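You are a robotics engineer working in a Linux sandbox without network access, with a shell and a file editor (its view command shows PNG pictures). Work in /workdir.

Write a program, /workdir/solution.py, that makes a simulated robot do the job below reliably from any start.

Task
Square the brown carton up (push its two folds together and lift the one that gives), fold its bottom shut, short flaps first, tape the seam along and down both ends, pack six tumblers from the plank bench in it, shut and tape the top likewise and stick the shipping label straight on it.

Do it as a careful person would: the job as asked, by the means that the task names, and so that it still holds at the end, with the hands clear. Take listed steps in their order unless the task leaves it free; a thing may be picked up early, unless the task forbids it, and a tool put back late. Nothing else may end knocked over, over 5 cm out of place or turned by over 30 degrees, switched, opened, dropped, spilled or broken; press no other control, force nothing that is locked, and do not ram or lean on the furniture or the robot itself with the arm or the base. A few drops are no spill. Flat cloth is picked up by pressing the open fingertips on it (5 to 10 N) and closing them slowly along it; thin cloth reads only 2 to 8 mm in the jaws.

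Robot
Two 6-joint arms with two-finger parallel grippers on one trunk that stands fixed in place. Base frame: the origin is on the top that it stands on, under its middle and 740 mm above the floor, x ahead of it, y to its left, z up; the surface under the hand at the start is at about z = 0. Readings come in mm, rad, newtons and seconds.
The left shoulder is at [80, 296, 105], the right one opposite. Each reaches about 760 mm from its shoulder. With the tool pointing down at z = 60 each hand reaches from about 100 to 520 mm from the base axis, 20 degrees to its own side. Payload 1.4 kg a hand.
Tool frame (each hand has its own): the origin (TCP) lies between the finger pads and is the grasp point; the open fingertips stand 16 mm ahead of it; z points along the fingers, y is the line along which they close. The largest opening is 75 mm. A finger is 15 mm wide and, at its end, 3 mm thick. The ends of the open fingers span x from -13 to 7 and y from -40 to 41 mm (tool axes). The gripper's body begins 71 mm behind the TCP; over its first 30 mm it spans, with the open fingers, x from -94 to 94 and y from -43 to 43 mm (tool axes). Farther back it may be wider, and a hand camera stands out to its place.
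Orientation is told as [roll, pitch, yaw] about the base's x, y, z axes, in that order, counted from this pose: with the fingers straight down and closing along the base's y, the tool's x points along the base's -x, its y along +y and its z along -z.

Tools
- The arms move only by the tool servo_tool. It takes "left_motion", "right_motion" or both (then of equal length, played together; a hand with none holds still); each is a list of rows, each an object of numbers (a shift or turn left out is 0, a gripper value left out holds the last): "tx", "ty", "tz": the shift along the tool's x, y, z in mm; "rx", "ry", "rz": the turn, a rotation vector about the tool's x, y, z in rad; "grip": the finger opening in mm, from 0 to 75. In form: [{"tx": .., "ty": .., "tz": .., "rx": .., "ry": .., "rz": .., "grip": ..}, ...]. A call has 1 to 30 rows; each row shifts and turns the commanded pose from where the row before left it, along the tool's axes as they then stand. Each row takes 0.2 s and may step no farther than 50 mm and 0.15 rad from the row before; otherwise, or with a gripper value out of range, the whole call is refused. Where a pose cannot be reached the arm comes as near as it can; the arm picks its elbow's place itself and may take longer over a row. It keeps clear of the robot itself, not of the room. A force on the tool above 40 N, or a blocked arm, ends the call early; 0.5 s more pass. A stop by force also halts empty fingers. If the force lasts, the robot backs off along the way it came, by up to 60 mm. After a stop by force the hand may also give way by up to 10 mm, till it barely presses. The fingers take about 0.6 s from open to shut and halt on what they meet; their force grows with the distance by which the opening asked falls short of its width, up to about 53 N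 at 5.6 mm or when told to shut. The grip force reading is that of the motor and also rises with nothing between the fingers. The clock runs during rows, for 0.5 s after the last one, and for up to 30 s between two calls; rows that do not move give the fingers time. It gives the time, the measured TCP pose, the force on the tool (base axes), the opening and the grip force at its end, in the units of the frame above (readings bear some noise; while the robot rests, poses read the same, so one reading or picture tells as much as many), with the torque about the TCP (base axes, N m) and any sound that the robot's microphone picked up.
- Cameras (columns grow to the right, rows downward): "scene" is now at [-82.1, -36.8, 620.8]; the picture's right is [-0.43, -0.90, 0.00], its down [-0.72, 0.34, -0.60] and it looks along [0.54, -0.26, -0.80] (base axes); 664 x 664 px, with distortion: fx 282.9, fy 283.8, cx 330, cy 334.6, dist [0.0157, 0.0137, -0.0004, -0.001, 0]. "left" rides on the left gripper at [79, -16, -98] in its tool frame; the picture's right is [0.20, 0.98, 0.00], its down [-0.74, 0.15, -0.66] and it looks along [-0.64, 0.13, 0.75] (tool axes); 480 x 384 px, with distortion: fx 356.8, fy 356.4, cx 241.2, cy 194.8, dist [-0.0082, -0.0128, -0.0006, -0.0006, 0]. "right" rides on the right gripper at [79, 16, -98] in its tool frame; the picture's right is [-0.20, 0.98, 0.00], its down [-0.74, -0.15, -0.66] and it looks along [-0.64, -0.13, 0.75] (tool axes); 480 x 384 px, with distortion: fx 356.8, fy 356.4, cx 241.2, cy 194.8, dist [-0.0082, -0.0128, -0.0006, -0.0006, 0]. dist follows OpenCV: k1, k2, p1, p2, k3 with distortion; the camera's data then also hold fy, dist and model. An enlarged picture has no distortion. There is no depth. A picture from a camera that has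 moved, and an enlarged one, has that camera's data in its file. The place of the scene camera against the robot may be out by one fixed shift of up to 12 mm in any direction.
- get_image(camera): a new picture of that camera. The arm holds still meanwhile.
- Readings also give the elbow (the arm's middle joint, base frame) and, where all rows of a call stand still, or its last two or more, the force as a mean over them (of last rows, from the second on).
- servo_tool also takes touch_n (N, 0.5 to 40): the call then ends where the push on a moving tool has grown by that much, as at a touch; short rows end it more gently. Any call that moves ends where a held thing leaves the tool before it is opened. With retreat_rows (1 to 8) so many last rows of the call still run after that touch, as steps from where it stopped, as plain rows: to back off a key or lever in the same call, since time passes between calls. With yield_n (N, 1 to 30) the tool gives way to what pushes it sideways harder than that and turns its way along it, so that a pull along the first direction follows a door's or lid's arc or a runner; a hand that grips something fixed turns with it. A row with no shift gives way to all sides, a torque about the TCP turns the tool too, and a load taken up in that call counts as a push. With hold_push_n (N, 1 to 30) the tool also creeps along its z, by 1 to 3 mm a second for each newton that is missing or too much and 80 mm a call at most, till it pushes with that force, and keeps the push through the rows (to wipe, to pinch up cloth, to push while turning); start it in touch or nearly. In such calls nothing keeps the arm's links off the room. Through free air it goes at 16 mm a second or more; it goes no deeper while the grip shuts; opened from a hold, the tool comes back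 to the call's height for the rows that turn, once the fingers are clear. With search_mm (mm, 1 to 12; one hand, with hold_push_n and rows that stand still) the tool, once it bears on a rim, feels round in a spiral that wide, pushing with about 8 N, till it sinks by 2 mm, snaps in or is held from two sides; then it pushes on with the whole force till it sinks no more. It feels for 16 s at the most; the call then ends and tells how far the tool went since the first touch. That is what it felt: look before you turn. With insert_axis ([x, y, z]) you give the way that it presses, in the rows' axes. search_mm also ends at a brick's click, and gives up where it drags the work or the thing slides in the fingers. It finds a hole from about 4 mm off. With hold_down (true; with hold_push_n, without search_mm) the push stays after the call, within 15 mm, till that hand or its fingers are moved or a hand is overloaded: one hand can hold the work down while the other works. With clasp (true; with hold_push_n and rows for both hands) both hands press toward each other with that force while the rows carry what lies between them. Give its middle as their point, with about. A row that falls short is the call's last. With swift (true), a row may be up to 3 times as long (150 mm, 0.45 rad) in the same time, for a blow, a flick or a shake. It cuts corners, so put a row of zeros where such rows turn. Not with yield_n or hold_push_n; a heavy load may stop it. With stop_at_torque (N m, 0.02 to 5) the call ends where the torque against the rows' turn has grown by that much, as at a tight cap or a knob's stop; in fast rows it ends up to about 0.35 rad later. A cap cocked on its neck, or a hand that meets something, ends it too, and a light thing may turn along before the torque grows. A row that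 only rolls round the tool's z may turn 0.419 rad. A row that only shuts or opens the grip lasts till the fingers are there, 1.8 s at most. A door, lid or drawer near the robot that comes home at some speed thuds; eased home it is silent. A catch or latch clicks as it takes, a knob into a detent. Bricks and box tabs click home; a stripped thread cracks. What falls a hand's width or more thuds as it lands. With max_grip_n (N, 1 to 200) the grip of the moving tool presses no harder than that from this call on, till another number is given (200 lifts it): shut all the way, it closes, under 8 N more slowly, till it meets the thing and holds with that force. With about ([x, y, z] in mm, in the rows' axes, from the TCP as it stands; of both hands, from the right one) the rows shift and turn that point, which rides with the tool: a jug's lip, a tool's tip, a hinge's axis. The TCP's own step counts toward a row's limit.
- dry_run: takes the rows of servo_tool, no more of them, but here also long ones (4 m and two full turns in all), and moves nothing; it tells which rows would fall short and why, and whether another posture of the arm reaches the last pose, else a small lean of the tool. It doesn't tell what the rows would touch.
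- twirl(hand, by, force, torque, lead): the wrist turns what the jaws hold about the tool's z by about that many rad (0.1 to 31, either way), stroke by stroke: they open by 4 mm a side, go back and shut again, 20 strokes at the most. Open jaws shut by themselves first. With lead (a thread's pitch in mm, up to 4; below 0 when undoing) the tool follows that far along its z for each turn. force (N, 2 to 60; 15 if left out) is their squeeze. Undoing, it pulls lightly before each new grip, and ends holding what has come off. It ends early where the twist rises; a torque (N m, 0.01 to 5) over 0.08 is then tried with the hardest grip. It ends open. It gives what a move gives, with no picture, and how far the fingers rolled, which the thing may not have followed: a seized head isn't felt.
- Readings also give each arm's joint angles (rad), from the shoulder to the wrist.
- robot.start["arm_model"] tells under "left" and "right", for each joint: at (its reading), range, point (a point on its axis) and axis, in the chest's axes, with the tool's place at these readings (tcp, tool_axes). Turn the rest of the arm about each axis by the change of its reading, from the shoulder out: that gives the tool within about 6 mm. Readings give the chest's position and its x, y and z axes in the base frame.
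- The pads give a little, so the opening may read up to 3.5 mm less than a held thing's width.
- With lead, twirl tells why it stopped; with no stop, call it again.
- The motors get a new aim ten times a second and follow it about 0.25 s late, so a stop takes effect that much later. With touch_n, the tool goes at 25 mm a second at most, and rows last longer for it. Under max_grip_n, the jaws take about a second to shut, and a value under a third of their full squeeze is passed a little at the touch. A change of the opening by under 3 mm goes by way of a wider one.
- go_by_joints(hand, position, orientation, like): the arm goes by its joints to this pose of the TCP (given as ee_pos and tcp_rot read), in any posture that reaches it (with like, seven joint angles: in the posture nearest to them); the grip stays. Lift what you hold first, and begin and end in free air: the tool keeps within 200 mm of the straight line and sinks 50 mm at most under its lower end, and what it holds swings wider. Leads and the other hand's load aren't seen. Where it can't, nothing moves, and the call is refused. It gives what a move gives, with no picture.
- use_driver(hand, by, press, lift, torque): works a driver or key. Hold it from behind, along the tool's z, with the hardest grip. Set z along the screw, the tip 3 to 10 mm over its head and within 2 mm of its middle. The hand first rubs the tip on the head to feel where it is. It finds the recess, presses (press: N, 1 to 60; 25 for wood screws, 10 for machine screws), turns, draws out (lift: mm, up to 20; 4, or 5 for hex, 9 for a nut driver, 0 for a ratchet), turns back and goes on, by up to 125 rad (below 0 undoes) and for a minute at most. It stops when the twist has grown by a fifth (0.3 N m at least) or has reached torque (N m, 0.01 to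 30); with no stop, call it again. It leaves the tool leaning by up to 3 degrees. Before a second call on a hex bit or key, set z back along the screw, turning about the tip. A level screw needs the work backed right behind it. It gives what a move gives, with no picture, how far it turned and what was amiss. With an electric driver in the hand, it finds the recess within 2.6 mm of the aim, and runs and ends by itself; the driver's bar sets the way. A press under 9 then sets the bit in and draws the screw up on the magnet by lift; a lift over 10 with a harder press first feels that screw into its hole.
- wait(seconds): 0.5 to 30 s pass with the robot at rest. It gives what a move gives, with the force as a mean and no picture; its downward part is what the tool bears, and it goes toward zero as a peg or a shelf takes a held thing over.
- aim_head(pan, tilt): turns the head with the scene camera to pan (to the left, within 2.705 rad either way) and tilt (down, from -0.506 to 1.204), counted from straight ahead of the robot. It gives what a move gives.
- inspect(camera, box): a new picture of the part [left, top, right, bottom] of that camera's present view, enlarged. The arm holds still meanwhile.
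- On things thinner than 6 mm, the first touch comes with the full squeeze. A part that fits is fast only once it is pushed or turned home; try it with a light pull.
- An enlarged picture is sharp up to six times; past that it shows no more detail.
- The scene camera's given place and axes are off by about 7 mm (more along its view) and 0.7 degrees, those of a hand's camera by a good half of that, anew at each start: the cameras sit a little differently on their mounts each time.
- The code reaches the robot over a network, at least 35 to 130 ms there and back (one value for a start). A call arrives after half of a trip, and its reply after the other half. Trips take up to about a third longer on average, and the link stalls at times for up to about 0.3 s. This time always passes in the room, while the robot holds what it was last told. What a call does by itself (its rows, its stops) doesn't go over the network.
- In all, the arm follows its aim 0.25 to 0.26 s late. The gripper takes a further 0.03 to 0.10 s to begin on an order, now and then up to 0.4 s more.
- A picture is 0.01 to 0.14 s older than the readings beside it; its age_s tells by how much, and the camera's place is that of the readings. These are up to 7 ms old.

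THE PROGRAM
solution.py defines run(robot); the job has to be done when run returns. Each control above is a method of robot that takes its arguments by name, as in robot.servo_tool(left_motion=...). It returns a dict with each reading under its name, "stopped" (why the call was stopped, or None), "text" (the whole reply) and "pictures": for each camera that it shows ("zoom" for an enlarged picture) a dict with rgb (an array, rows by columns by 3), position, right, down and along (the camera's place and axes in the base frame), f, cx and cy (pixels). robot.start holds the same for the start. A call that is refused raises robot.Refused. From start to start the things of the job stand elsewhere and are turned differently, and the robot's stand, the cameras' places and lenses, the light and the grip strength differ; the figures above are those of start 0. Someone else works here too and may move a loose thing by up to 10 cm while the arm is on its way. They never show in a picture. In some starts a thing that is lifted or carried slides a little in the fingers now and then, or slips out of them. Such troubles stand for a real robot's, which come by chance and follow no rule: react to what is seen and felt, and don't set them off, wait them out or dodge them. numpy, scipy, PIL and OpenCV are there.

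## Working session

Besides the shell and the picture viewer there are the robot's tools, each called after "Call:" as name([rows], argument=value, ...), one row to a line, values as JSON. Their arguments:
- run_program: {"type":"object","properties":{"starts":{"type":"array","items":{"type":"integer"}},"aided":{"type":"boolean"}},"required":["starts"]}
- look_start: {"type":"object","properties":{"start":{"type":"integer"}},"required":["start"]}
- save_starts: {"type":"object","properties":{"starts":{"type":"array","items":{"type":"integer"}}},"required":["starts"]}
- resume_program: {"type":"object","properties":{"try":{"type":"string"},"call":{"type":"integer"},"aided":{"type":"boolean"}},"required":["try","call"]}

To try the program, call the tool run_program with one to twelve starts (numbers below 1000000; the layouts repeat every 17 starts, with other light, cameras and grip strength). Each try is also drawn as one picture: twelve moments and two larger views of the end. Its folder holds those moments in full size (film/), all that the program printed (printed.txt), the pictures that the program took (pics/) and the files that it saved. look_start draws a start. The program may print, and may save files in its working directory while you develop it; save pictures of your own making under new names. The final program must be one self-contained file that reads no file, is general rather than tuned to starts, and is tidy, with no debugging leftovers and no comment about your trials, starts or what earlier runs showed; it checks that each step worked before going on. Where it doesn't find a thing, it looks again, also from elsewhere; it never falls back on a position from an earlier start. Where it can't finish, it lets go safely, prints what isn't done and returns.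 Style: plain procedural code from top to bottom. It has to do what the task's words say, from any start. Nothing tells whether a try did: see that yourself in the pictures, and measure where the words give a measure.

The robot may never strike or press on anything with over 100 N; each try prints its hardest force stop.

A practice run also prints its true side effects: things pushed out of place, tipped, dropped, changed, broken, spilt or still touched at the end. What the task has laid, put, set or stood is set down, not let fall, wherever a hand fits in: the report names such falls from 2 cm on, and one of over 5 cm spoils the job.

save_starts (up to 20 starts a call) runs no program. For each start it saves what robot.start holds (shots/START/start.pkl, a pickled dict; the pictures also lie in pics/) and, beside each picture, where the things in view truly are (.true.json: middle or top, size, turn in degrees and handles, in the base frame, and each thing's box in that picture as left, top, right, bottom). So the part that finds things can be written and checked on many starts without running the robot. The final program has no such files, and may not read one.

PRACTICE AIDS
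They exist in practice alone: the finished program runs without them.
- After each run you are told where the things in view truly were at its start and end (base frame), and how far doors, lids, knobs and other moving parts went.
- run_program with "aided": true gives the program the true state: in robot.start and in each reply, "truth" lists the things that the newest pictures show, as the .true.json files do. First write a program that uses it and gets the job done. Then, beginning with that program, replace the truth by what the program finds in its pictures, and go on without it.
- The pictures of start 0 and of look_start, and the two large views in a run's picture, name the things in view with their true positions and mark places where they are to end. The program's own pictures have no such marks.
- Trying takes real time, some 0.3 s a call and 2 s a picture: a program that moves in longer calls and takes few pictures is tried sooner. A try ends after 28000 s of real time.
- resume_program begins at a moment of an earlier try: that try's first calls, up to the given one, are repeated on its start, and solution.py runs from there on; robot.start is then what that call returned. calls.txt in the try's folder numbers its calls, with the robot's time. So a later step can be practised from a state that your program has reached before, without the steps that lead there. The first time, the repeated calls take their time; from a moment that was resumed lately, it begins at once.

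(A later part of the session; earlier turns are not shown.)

```bash
cd /workdir && ls && wc -l src/*.py
```

```text
__pycache__
b
build.py
calib0.py
calib1.py
cam.py
dd
dev.py
dev_old.py
devlib.py
dry.py
dry_old.py
e.py
e_full.py
kin.py
layouts.pkl
mont.py
mot.py
o
pickcal.py
pics
plan.py
runs
sheet.py
shots
solution.py
src
src_old
start0
sub.py
t.py
t2.py
v
woods.pkl
   151 src/a_kin.py
   234 src/b_move.py
   179 src/b_room.py
   110 src/c_cam.py
    90 src/d_cal.py
   319 src/e_see.py
    85 src/e_see2.py
   179 src/f_look.py
   142 src/g_shift.py
   169 src/h_tumbler.py
   160 src/i_turn.py
   109 src/j_flaps.py
   228 src/k_tape.py
   113 src/l_label.py
   264 src/z_job.py
  2532 total
```

```bash
cd /workdir && cat src/k_tape.py
```

```text
# ---------------------------------------------------------------- taping

PALM, PALM_PUSH = vec(7, 0, 10), 13.0
GUN_GRIP = pose((25, 0, -2), np.diag([1.0, -1, -1]) @ ry(0.17))
GUN_OUTLINE = np.vstack([ring_of(radius, centre + z * Z, count) for z in (-26, 26)
                         for centre, radius, count in ((ROLL, ROLL_RADIUS, 10), (ROLLER, 12, 4), (vec(219, -9, 0), 3, 1))]
                        + [(u, 0, z) for u in (-64, 0) for z in (-16, 16)])
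GUN_PARTS = ('gun', 'handle')


def gun_grasp_room(gun):
    grasp = gun @ GUN_GRIP
    return roomiest('right', [[grasp, raised('right', grasp, 100)]], 62, GUN_PARTS)[0]


def confirm_gun():
    """Finds the gun's handle in the right hand's camera, close to where it was."""
    gun = STATE['gun']
    seen, _ = fit_gun(view := look('right'), gun)
    values, inside = sample(view, apply(seen, level_grid(-50, 45, -5, 5, 4, 14)), tones(view))
    red = np.mean(values[inside][:, 2] > 0.55) if inside.any() else 0
    offset = apply(inverse(gun) @ seen, GUN_GRIP[:3, 3]) - GUN_GRIP[:3, 3]
    print('confirm gun', round(red, 2), offset.round(1), np.degrees(apart(seen, gun)[1]).round(1))  # DEV
    if red < 0.6 or np.linalg.norm(offset) > 14 or apart(seen, gun)[1] > 0.1:
        raise Trouble('the tape gun has been moved')
    return shifted(gun, gun[:3, :3] @ offset)


def drag_gun(goal):
    """Slides the gun, pressing on its roll, as far toward the goal as the arm reaches."""
    gun = STATE['gun']
    for share in (1, 0.97, 0.94, 0.9, 0.8, 0.6):
        frames = frames_along([gun, between(gun, goal, share)], 30)
        near = unit(apply(inverse(gun), (60, -300, 0)) * [1, 1, 0] - ROLL)
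        margin, way = drag_poses(frames, [ROLL + 26 * Z + off * near for off in (0, 15, 28, 36)], 36, GUN_PARTS)
        print('drag gun', share, margin)  # DEV
        if margin > 3:
            drag(way, 36, 8, 3.6, lambda: None)
            note_gun(frames[-1])
            return see_gun()
    raise Trouble('the tape gun is out of reach')


def draw_gun_near():
    """Slides the gun toward the robot till the hand can grip it from above."""
    grid, free = STATE['wood']
    for _ in range(3):
        gun = STATE['gun']
        if gun_grasp_room(gun) > 13:
            return
        boxes = [box for name, box in STATE['solids'].items() if name not in GUN_PARTS] + WORK_ZONE
        goals = (shifted(gun, shift) @ place(0, 0, turn) for turn in (0, -15, 15) for shift in patch(-480, 60, -150, 480, 30))
        goals = sorted((T for T in goals if 175 < base_distance('right', T[:3, 3]) < 410), key=lambda T: np.dot(apart(T, gun), (1, 150)))
        goal = next((T for T in goals if free.ravel()[np.linalg.norm(grid - apply(T, 60 * X), axis=2).argmin()] > 60
                     and sweep_room(frames_along([gun, T], 60), GUN_OUTLINE, boxes) > 20 and gun_grasp_room(T) > 22), None)
        if goal is None:
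            break
        print('gun goal', goal[:2, 3], np.degrees(yaw_of(goal)))  # DEV
        drag_gun(goal)
    raise Trouble('the tape gun cannot be brought within reach')


def note_gun_grip(grip):
    STATE['gun grip'] = grip
    STATE['held']['right'] = apply(inverse(grip), GUN_OUTLINE)
    STATE['load']['right'] = (3.6, apply(inverse(grip), (105, 10, 0)))


def take_gun():
    see_gun()
    draw_gun_near()
    travel({'right': 62}, right=raised('right', STATE['gun'] @ GUN_GRIP, 80))
    gun = confirm_gun()
    grasp = gun @ GUN_GRIP
    move(step=15, right=shifted(grasp, 30 * Z))
    steer('right', grasp, within=2.5)
    if not 17 < set_grip('right', 0, max_grip_n=200) < 27:
        set_grip('right', 62)
        raise Trouble('the fingers have missed the tape gun')
    held = inverse(gun) @ where('right')
    STATE['holding']['right'] = ('gun', gun, None)
    note_gun_grip(pose((held[0, 3], 0, held[2, 3]), np.diag([1.0, -1, -1]) @ ry(np.arcsin(held[0, 2]))))
    for part in GUN_PARTS:
        del STATE['solids'][part]
    move(step=15, right=[shifted(grasp, 30 * Z), raised('right', grasp, 100)])


def put_gun_down():
    gun = STATE['holding']['right'][1]
    spot = gun @ STATE['gun grip']
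    travel(right=raised('right', spot, 100))
    move(step=15, right=shifted(spot, 25 * Z))
    lead = steer('right', shifted(spot, 10 * Z), within=3)
    move(step=5, right=shifted(spot, lead - 4 * Z))
    STATE['load']['right'] = (0, None)
    move(step=5, right=shifted(spot, lead))
    let_go('right', 62)
    note_gun(gun)
    move(step=20, right=[shifted(spot, 30 * Z), raised('right', spot, 80)])


def tape_end_in(view, gun):
    """How far along and across the gun the tape round its roller lies from where it should, and how surely."""
    sight = apply(inverse(gun), view['T'][:3, 3]) - ROLLER
    rim = ROLLER + 12 * unit(np.cross(Z, sight)) * np.sign(-sight[1])
    grid = level_grid(-60, 45, -70, 70, 0.5) @ rx(np.pi / 2).T
    shares = cv2.morphologyEx(tape_shares(view, apply(gun, rim + grid)), cv2.MORPH_CLOSE, np.ones((12, 1)))
    tape = np.zeros((121, 129), np.float32)
    tape[36:], tape[60:, 16:-16], tape[36:60, 16:-16] = -1, 1, -1
    scores = cv2.filter2D(shares - 0.5, -1, tape / np.abs(tape).sum())
    return grid[scores > scores.max() - 0.005].mean(0), scores.max()


def true_up_gun():
    """Sees how the gun has slid and swung in the fingers, and allows for it."""
    grip = STATE['gun grip']
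    gun = where('right') @ inverse(grip)
    (along, _, sideways), score = tape_end_in(look_at(corners(gun, (170, 290), (-44,), (-70, 70))), gun)
    print('gun along, sideways', along.round(1), sideways.round(1), score.round(2))  # DEV
    if score < 0.25 or abs(along) > 25:
        raise Trouble('the tape gun is not in the hand as it should be')
    note_gun_grip(pose(grip[:3, 3] - along * X, ry(sideways / 190) @ grip[:3, :3]))


def gun_pose(carton, along, z, slope):
    """The gun with its roller that far along the seam toward the robot, its handle raised by slope (degrees)."""
    c, s = np.cos(np.radians(slope)), np.sin(np.radians(slope))
    return carton @ fingers_at((-along, 0, z), np.array([[c, s, 0], [0, 0, -1], [-s, c, 0]]), ROLLER) @ STATE['gun grip']


def palm_spot(top, spots, opening):
    """The roomiest of these (x, y, lean, yaw) for laying the left hand's fingers on the carton, straight edges down."""
    ways = ([STATE['carton'] @ on_wall(vec(x, y, top + 4), rz(yaw) @ -Y, 0 * Z, lean)] for x, y, lean, yaw in spots)
    margin, way = roomiest('left', ways, opening, ['carton'], extra=lambda T: pushing_room('left', T, -PALM_PUSH * Z, opening))
    print('palm', margin)  # DEV
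    return way[0]


def tape_seam(shut, depth):
    """The left hand holds the flaps shut; the gun rolls up the far end, along the seam and down the near end, that deep
    on both. Tells whether it laid one unbroken strip and cut it off."""
    top, forward, sideways = shut['height'] + 47.5, STATE['carton'][:3, 0], STATE['carton'][:3, 1]
    offset = np.zeros(3)

    def roller():
        return apply(inverse(STATE['gun grip']), ROLLER)

    def reached():
        return tip_in(STATE['carton'], 'right', roller()) - top * Z

    def roll(*stations):
        """Each station: along, height over the top, slope, and the pushes toward the robot and down."""
        carton = STATE['carton'] @ pose(offset)
        move(step=7, turn=0.06, right=[pushing('right', gun_pose(carton, along, top + z, slope), -onward * forward - down * Z, roller())
                                       for along, z, slope, onward, down in stations])
        offset[1] = np.clip(offset[1] - 0.6 * reached()[1], -15, 15)
        print('   roll', stations[-1], reached().round(), offset.round(), STATE['reading'].get('heard') or '')  # DEV
        return str(STATE['reading'].get('heard'))

    def roll_on_top(along, slope):
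        heard = roll((along, 12, slope, 1, 5.3))
        offset[0] = np.clip(offset[0] - 0.5 * (along + reached()[0]), -12, 12)
        offset[2] = np.clip(reached()[2] - 12, -12, 12)
        return heard

    def press(T, down, z=0, back=0):
        return pushing('left', shifted(T, z * Z + back * sideways), -down * Z, PALM if T is across else TIP)

    across = palm_spot(top, [(-44, -22, 0.1 if top > 130 else 0.17, -0.4)], 50)
    travel({'left': 50}, left=shifted(across, 75 * Z))
    confirm_carton()
    move(step=10, left=[press(across, 1, z=45), press(across, 1, z=22, back=7), press(across, 1, z=10, back=9),
                        press(across, 4, back=9), press(across, 7, back=9)])
    lean_on('left', 2 * forward - PALM_PUSH * Z, PALM)
    view, bare = carton_view(STATE['carton'], shut, 20), shut | {'taped': False}
    carton, support, skew = fit_skewed(view, bare, fit_carton(view, bare, STATE['carton'], 16, 0.08)[0])
    DEV_CARTON(carton, [support, skew])  # DEV
    if support < 0.55:
        raise Trouble('the flaps do not lie shut under the hand')
    note_carton(carton, STATE['shape'], skew)
    STATE['solids']['carton'] = solid(carton, (-105, 105), (-75, 75), (0, top))
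    beside = palm_spot(top, [(10, 55, lean, yaw) for yaw in (-0.5, -0.7, -0.3) for lean in (0.5, 0.65)], 10)
    travel(right=gun_pose(carton, -130, top + 40, 88))
    true_up_gun()
    for push in (5.5, 7.5, None):
        if push is None:
            roll((-130, 40, 88, 0, 0))
            raise Trouble('the tape does not take on the far end')
        roll((-130, -depth, 88, 0, 0))
        heard = roll((-116, -depth, 88, 0, 0), (-116, -depth, 88, 1.5, -0.5), (-116, -depth, 88, 3, -1), (-116, -depth, 88, push, -1))
        heard += roll((-116, -25, 88, push, -0.5))
        middle = roll((-116, -4, 88, push, -0.5))
        if 'rip' in heard + middle:
            break
        roll((-130, -4, 88, 0, 0))
    middle += roll((-116, -4, 88, 1.5, 0))
    offset[0] = np.clip(reached()[0] - 114, -6, 6)
    middle += roll((-116, 8, 88, 1.5, -1), (-108, 17, 88, 0.5, -1), (-94, 17, 88, 0, 0), (-94, 12, 88, 0.5, 3))
    middle += roll_on_top(-88, 88) + roll_on_top(-48, 88)
    snap()  # DEV
    move(step=12, left=[press(across, 2, back=9), press(across, 0, z=20)])
    move(step=12, grips={'left': 10}, left=[press(beside, 0, z=25), press(beside, 4), press(beside, 7)])
    lean_on('left', -PALM_PUSH * Z)
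    for station in ((-10, 70), (35, 55), (70, 42), (92, 35)):
        middle += roll_on_top(*station)
    middle += roll((102, 12, 30, 1, 4.5), (112, 12, 30, 1, 1), (128, 8, 30, 0, 0))
    offset[[0, 2]] = 0, offset[2] / 2
    middle += roll((128, -15, 30, 0, 0))
    lean_on('left', -2 * forward - PALM_PUSH * Z)
    middle += roll((116, -15, 30, -3, 0.5), (116, -15, 30, -6, 0.7), (116, -27, 30, -6, 0.7))
    roll((116, -depth, 30, -6, 0.7))
    snap()  # DEV
    down = reached()[2] < 14 - depth
    cut = any('snap' in roll((116, -depth, slope, -4, 0)) for slope in (42, 52, 62))
    roll((135, -depth, 50, 0, 0), (145, 30, 55, 0, 0))
    move(step=15, left=[press(beside, 2), press(beside, 0, z=60)])
    return down and cut and 'rip' in middle and 'snap' not in middle


def tape_shows():
    """Whether the last picture of the carton shows tape all along the seam and down the near end."""
    top = STATE['shape']['height'] + 48
    lines = ([(x, y, top) for x in range(-96, 97, 6) for y in (-12, 12)], [(-104, y, top - z) for z in range(6, 33, 4) for y in (-12, 12)])
    shares = [tape_shares(STATE['carton view'], apply(STATE['carton'], [line])).mean() for line in lines]
    print('tape shows', shares)  # DEV
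    return shares[0] > 0.9 and shares[1] > 0.8
```

```bash
cd /workdir && cat src/a_kin.py src/b_move.py
```

```text
import itertools

import numpy as np
import cv2
from scipy.ndimage import gaussian_filter1d, map_coordinates
from scipy.optimize import least_squares
from scipy.spatial.distance import cdist
from scipy.spatial.transform import Rotation

# ---------------------------------------------------------------- geometry

SIDE = {'left': 1, 'right': -1}
OTHER = {'left': 'right', 'right': 'left'}
TOOL_DOWN = np.diag([-1.0, 1.0, -1.0])
Q_LOW = np.array([-2.583, -1.536, 0.035, -1.536, 0.035, -2.059])
Q_HIGH = np.array([3.019, 2.059, 3.054, 1.536, 3.107, 2.059])
UPPER_ARM, FOREARM, FOREARM_BEND, WRIST, HAND, CRANK = 264.0, 252.2, 0.2402, 74.0, 166.3, 44.0
X, Y, Z = np.eye(3)
TIP = np.array([3.0, 0.0, 16.0])


def vec(*values):
    return np.array(values, float)


def unit(v):
    return np.asarray(v, float) / np.linalg.norm(v)


def wrap(angle):
    return (angle + np.pi) % (2 * np.pi) - np.pi


def rx(a):
    c, s = np.cos(a), np.sin(a)
    return np.array([[1, 0, 0], [0, c, -s], [0, s, c]])


def ry(a):
    c, s = np.cos(a), np.sin(a)
    return np.array([[c, 0, s], [0, 1, 0], [-s, 0, c]])


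def rz(a):
    c, s = np.cos(a), np.sin(a)
    return np.array([[c, -s, 0], [s, c, 0], [0, 0, 1]])


def turn_matrix(rotvec):
    return cv2.Rodrigues(np.asarray(rotvec, float))[0]


def turn_vector(R):
    return Rotation.from_matrix(R).as_rotvec()


def pose(position=(0, 0, 0), R=None):
    T = np.eye(4)
    T[:3, 3] = position
    if R is not None:
        T[:3, :3] = R
    return T


def place(x, y, degrees):
    return pose((x, y, 0), rz(np.radians(degrees)))


def yaw_of(T):
    return np.arctan2(T[1, 0], T[0, 0])


def inverse(T):
    return pose(-T[:3, :3].T @ T[:3, 3], T[:3, :3].T)


def apply(T, points):
    return np.asarray(points, float) @ T[:3, :3].T + T[:3, 3]


def shifted(T, by):
    return pose(T[:3, 3] + by, T[:3, :3])


def tool_axes(along, closing):
    """Tool orientation from the fingers' direction and their closing line."""
    z = unit(along)
    y = unit(closing - np.dot(closing, z) * z)
    return np.column_stack([np.cross(y, z), y, z])


def leaning(azimuth, tilt):
    """Fingers that point down and, by tilt, toward the azimuth; their closing line stays level."""
    return rz(azimuth) @ ry(-tilt) @ TOOL_DOWN


def fingers_at(tip, R, point=TIP):
    return pose(np.asarray(tip, float) - R @ point, R)


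def on_wall(spot, inward, twist, lean):
    """Both fingertips on an upright wall, their line twisted from level and the hand leaning over it."""
    closing = turn_matrix(twist) @ np.cross(Z, inward)
    return fingers_at(spot, tool_axes(np.cos(lean) * inward + np.sin(lean) * np.cross(closing, inward), closing))


def arm_chain(hand, q):
    """Tool pose and the shoulder, elbow, two wrist points and the wrist motor's end for joint angles q."""
    s = -SIDE[hand]
    swing = rz(s * q[0])
    shoulder = vec(60, 300 * SIDE[hand], 105.1) + 20 * swing[:, 0]
    elbow = shoulder + UPPER_ARM * swing @ ry(q[1])[:, 2]
    knuckle = elbow + FOREARM * swing @ ry(q[1] + q[2] - FOREARM_BEND)[:, 2]
    B = swing @ ry(q[1] + q[2] + q[3])
    wrist = knuckle + WRIST * B[:, 2]
    R = B @ rx(s * (q[4] - np.pi / 2)) @ rz(s * q[5])
    return pose(wrist + R @ [CRANK, 0, HAND], R), np.array([shoulder, elbow, knuckle, wrist, wrist - 72 * B[:, 0]])


def fk(hand, q):
    return arm_chain(hand, q)[0]


def ik(hand, T):
    """Joint angles for a tool pose, and their least distance from a limit (below 0: out of reach)."""
    s = -SIDE[hand]
    w = T[:3, 3] - T[:3, :3] @ [CRANK, 0, HAND] - [60, 300 * SIDE[hand], 105.1]
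    swing = np.arctan2(w[1], w[0])
    M = rz(-swing) @ T[:3, :3]
    side, pitch = -np.arcsin(np.clip(M[1, 2], -1, 1)), np.arctan2(M[0, 2], M[2, 2])
    N = (ry(pitch) @ rx(side)).T @ M
    u, v = np.hypot(w[0], w[1]) - 20 - WRIST * np.sin(pitch), w[2] - WRIST * np.cos(pitch)
    c = (u * u + v * v - UPPER_ARM ** 2 - FOREARM ** 2) / (2 * UPPER_ARM * FOREARM)
    bend = np.arccos(np.clip(c, -1, 1))
    q2 = np.arctan2(u, v) - np.arctan2(FOREARM * np.sin(bend), UPPER_ARM + FOREARM * np.cos(bend))
    q3 = bend + FOREARM_BEND
    q = vec(s * swing, q2, q3, wrap(pitch - q2 - q3), np.pi / 2 + s * side, s * np.arctan2(N[1, 0], N[0, 0]))
    return q, min((q - Q_LOW).min(), (Q_HIGH - q).min(), 4 * (1 - c))


def gravity_load(hand, q):
    """Rough torque (N m) that the arm's own weight puts on each joint."""
    T, (shoulder, elbow, knuckle, wrist, _) = arm_chain(hand, q)
    places = np.array([(shoulder + elbow) / 2, (elbow + knuckle) / 2, (knuckle + wrist) / 2, wrist,
                       wrist + T[:3, :3] @ [5, 0, 80]])
    weights = 9.81e-3 * vec(1.2, 1.0, 0.45, 0.4, 0.7)
    swing = rz(-SIDE[hand] * q[0])
    load = np.zeros(6)
    for joint, first, point in ((1, 0, shoulder), (2, 1, elbow), (3, 2, knuckle)):
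        load[joint] = weights[first:] @ ((places[first:] - point) @ swing[:, 0])
    return load


# ---------------------------------------------------------------- moving

STATE = {}
STIFFNESS = vec(80, 80, 80, 10.5, 10.5, 10.5)


class Trouble(Exception):
    """A step of the job could not be done."""


def begin(robot):
    STATE.update(robot=robot, reading=robot.start, scene_fix=np.eye(4),
                 sag=np.zeros(6), load={h: (0, None) for h in SIDE},
                 offset={h: np.zeros(6) for h in SIDE}, shift={h: np.zeros(3) for h in SIDE},
                 mount={h: np.eye(4) for h in SIDE}, solids={}, astray=set(), tumblers={}, holding={}, packed=[], held={h: np.zeros((0, 3)) for h in SIDE})
    STATE['command'] = {h: read_pose(h) for h in SIDE}


def read_joints(hand, reading=None):
    return np.delete((reading or STATE['reading'])[hand + '_joint angles'], 2)


def read_pose(hand, reading=None):
    reading = reading or STATE['reading']
    R = Rotation.from_euler('xyz', reading[hand + '_tcp_rot']).as_matrix() @ TOOL_DOWN
    return pose(reading[hand + '_ee_pos'], R)


def joint_error(hand, q):
    return STATE['offset'][hand] + STATE['sag'] * gravity_load(hand, q)


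def to_true(hand, T):
    """Where the tool truly is when it reads T."""
    q = ik(hand, T)[0]
    return true_pose(hand, q + joint_error(hand, q))


def true_pose(hand, q):
    return shifted(fk(hand, q), STATE['shift'][hand])


def true_joints(hand, T):
    return ik(hand, shifted(T, -STATE['shift'][hand]))[0]


def motor_joints(hand, T):
    q = true_joints(hand, T)
    return q - joint_error(hand, q - joint_error(hand, q)) + load_lead(hand, q)


def load_lead(hand, q):
    """How far the motors' aims must lead for the joints to bear what the hand carries."""
    weight, centre = STATE['load'][hand]
    return 1e-3 * weight * jacobian(hand, q, centre)[2] / STIFFNESS if weight else np.zeros(6)


def where(hand):
    return to_true(hand, read_pose(hand))


def aim(hand):
    told = ik(hand, STATE['command'][hand])[0]
    q = told + joint_error(hand, told)
    for _ in range(3):
        read = told - load_lead(hand, q)
        q = read + joint_error(hand, read)
    return true_pose(hand, q)


def jacobian(hand, q, point):
    """How a point of the tool shifts (mm) and how the tool turns for each joint."""
    T = fk(hand, q)
    others = [fk(hand, q + 1e-4 * step) for step in np.eye(6)]
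    return np.array([np.r_[apply(U, point) - apply(T, point), turn_vector(U[:3, :3] @ T[:3, :3].T)]
                     for U in others]).T / 1e-4


def pushing(hand, T, push, point=TIP):
    """The pose to ask for so that the soft arm, held at T, pushes with that force (N) at a point of the tool."""
    q, offset = true_joints(hand, T), STATE['offset'][hand]
    q = q + 1e-3 * jacobian(hand, q, point)[:3].T @ np.asarray(push, float) / STIFFNESS
    allowed = np.clip(q, Q_LOW + np.maximum(offset, 0) + 0.01, Q_HIGH + np.minimum(offset, 0) - 0.01)
    return true_pose(hand, allowed if np.abs(allowed - q).max() < 0.1 else q)


def tip_in(frame, hand, point=TIP):
    return apply(inverse(frame) @ where(hand), point)


def gap(hand):
    return STATE['reading'][hand + '_finger_gap']


def reach_margin(hand, T):
    q, margin = ik(hand, shifted(T, -STATE['shift'][hand]))
    q = q - STATE['offset'][hand]
    return min(margin, (q - Q_LOW).min(), (Q_HIGH - q).min())


def apart(A, B):
    """Distance (mm) and angle (rad) between two poses."""
    cosine = (np.trace(A[:3, :3].T @ B[:3, :3]) - 1) / 2
    return np.linalg.norm(A[:3, 3] - B[:3, 3]), np.arccos(np.clip(cosine, -1, 1))


def between(A, B, share):
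    turn = turn_vector(A[:3, :3].T @ B[:3, :3])
    return pose(A[:3, 3] + share * (B[:3, 3] - A[:3, 3]), A[:3, :3] @ turn_matrix(share * turn))


def play(paths, grips=None, **options):
    """Runs the hands through equally long lists of true poses, a row each. Tells whether it ended at a touch."""
    count = len(next(iter(paths.values())))
    for first in range(0, count, 30):
        motions = {}
        for hand, path in paths.items():
            rows = []
            for T in path[first:first + 30]:
                goal = fk(hand, motor_joints(hand, T))
                step = inverse(STATE['command'][hand]) @ goal
                row = dict(zip(('tx', 'ty', 'tz', 'rx', 'ry', 'rz'),
                               map(float, [*step[:3, 3], *turn_vector(step[:3, :3])])))
                if grips and hand in grips:
                    row['grip'] = float(grips[hand])
                rows.append(row)
                STATE['command'][hand] = goal
            motions[hand + '_motion'] = rows
        reading = STATE['reading'] = STATE['robot'].servo_tool(**motions, **options)
        if 'out of reach' in reading['text'] or reading['stopped']:
            print('   STOP', [l[:150] for l in reading['text'].split('\n') if ('stopped' in l and 'as was asked' not in l) or 'out of reach' in l])  # DEV
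            STATE['astray'] |= set(paths)
        if reading['stopped']:
            for hand in paths:
                STATE['command'][hand] = read_pose(hand)
            if 'touch_n' in options:
                return True
            raise Trouble('a move ended early: %s' % reading['stopped'])
    return False


def realign(hand):
    """After a move that ended early, gives the arm its aim anew as a whole pose. Needs free air."""
    if hand in STATE['astray']:
        T = STATE['command'][hand]
        angles = Rotation.from_matrix(T[:3, :3] @ TOOL_DOWN).as_euler('xyz')
        try:
            STATE['reading'] = STATE['robot'].go_by_joints(
                hand=hand, position=T[:3, 3].tolist(), orientation=angles.tolist(),
                like=np.insert(ik(hand, T)[0], 2, 0).tolist())
            STATE['astray'].discard(hand)
        except STATE['robot'].Refused as refusal:
            print('the %s arm keeps its aim: %s' % (hand, refusal))


def move(step=30.0, turn=0.11, grips=None, options=None, unbroken=False, **goals):
    """Straight lines through true poses; lists for two hands are passed point by point together. An unbroken move takes
    longer steps where it wouldn't fit into one call."""
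    goals = {h: g if isinstance(g, list) else [g] for h, g in goals.items()}
    legs = max(map(len, goals.values()))
    goals = {h: [aim(h)] + g + g[-1:] * (legs - len(g)) for h, g in goals.items()}
    spans = np.array([[apart(A, B) for A, B in zip(g, g[1:])] for g in goals.values()]).max(0)
    if unbroken:
        step = max(step, spans[:, 0].sum() / (29 - legs))
    counts = np.maximum(1, np.ceil((spans / [step, turn]).max(1) - 1e-6)).astype(int)
    paths = {h: [between(A, B, (i + 1) / count) for A, B, count in zip(g, g[1:], counts) for i in range(count)] for h, g in goals.items()}
    for h, path in paths.items():
        if min(reach_margin(h, T) for T in path) < 0:
            raise Trouble('the %s hand cannot reach along its way' % h)
    return play(paths, grips, **(options or {}))


def steer(hand, T, push=(0, 0, 0), lead=(0, 0, 0), within=5.0, rounds=2, axes=(1, 1, 1), step=10.0):
    """Brings the fingertips to a pose against what resists, aiming beyond it by what they fall short along the axes.
    Gives that lead, to be kept for the next stretch."""
    for _ in range(rounds):
        move(step=step, **{hand: shifted(pushing(hand, T, push), lead)})
        short = (apply(T, TIP) - apply(where(hand), TIP)) * axes
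        if np.linalg.norm(short) < within:
            break
        lead = np.clip(lead + short, -25, 25)
    return lead


def feel_down(hand, T, point=TIP):
    """Sets a point of the hand lightly on what it is meant to touch at T, and gives the height there."""
    move(step=5, **{hand: [shifted(T, 10 * Z), pushing(hand, shifted(T, -6 * Z), -3.5 * Z, point)]})
    return apply(where(hand), point)[2]


def pause(seconds):
    STATE['reading'] = STATE['robot'].wait(seconds=seconds)


def bear_down(hand, T, push):
    """Presses on what lies under the fingertips at T."""
    steer(hand, T, -push * Z, rounds=3, within=3, axes=(1, 1, 0))


def lean_on(hand, push, point=TIP):
    """Pushes from where the hand stands; less hard where the soft arm trails its aim so far that it counts as blocked."""
    T, resting = where(hand), read_pose(hand)
    for share in (1, 0.8, 0.6):
        try:
            return move(step=10, **{hand: pushing(hand, T, share * push, point)})
        except Trouble:
            if 'blocked' not in str(STATE['reading']['stopped']):
                raise
            STATE['command'][hand] = resting
    raise Trouble('the %s arm is blocked' % hand)


def joint_path(hand, waypoints, step=42.0):
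    path = []
    for qa, qb in zip(waypoints, waypoints[1:]):
        probes = [true_pose(hand, qa + (qb - qa) * k / 8) for k in range(9)]
        spans = np.array([apart(A, B) for A, B in zip(probes, probes[1:])])
        count = max(1, int(np.ceil(8 * (spans / [step, step / 320]).max())))
        path += [true_pose(hand, qa + (qb - qa) * (k + 1) / count) for k in range(count)]
    return path


def swing(grips=None, **goals):
    """Moves by the joints to true joint angles."""
    paths = {h: joint_path(h, [true_joints(h, aim(h)), np.asarray(q, float)]) for h, q in goals.items()}
    count = max(map(len, paths.values()))
    return play({h: p + p[-1:] * (count - len(p)) for h, p in paths.items()}, grips)


def set_grip(hand, opening, **options):
    play({hand: [aim(hand)]}, {hand: opening}, **options)
    return gap(hand)
```

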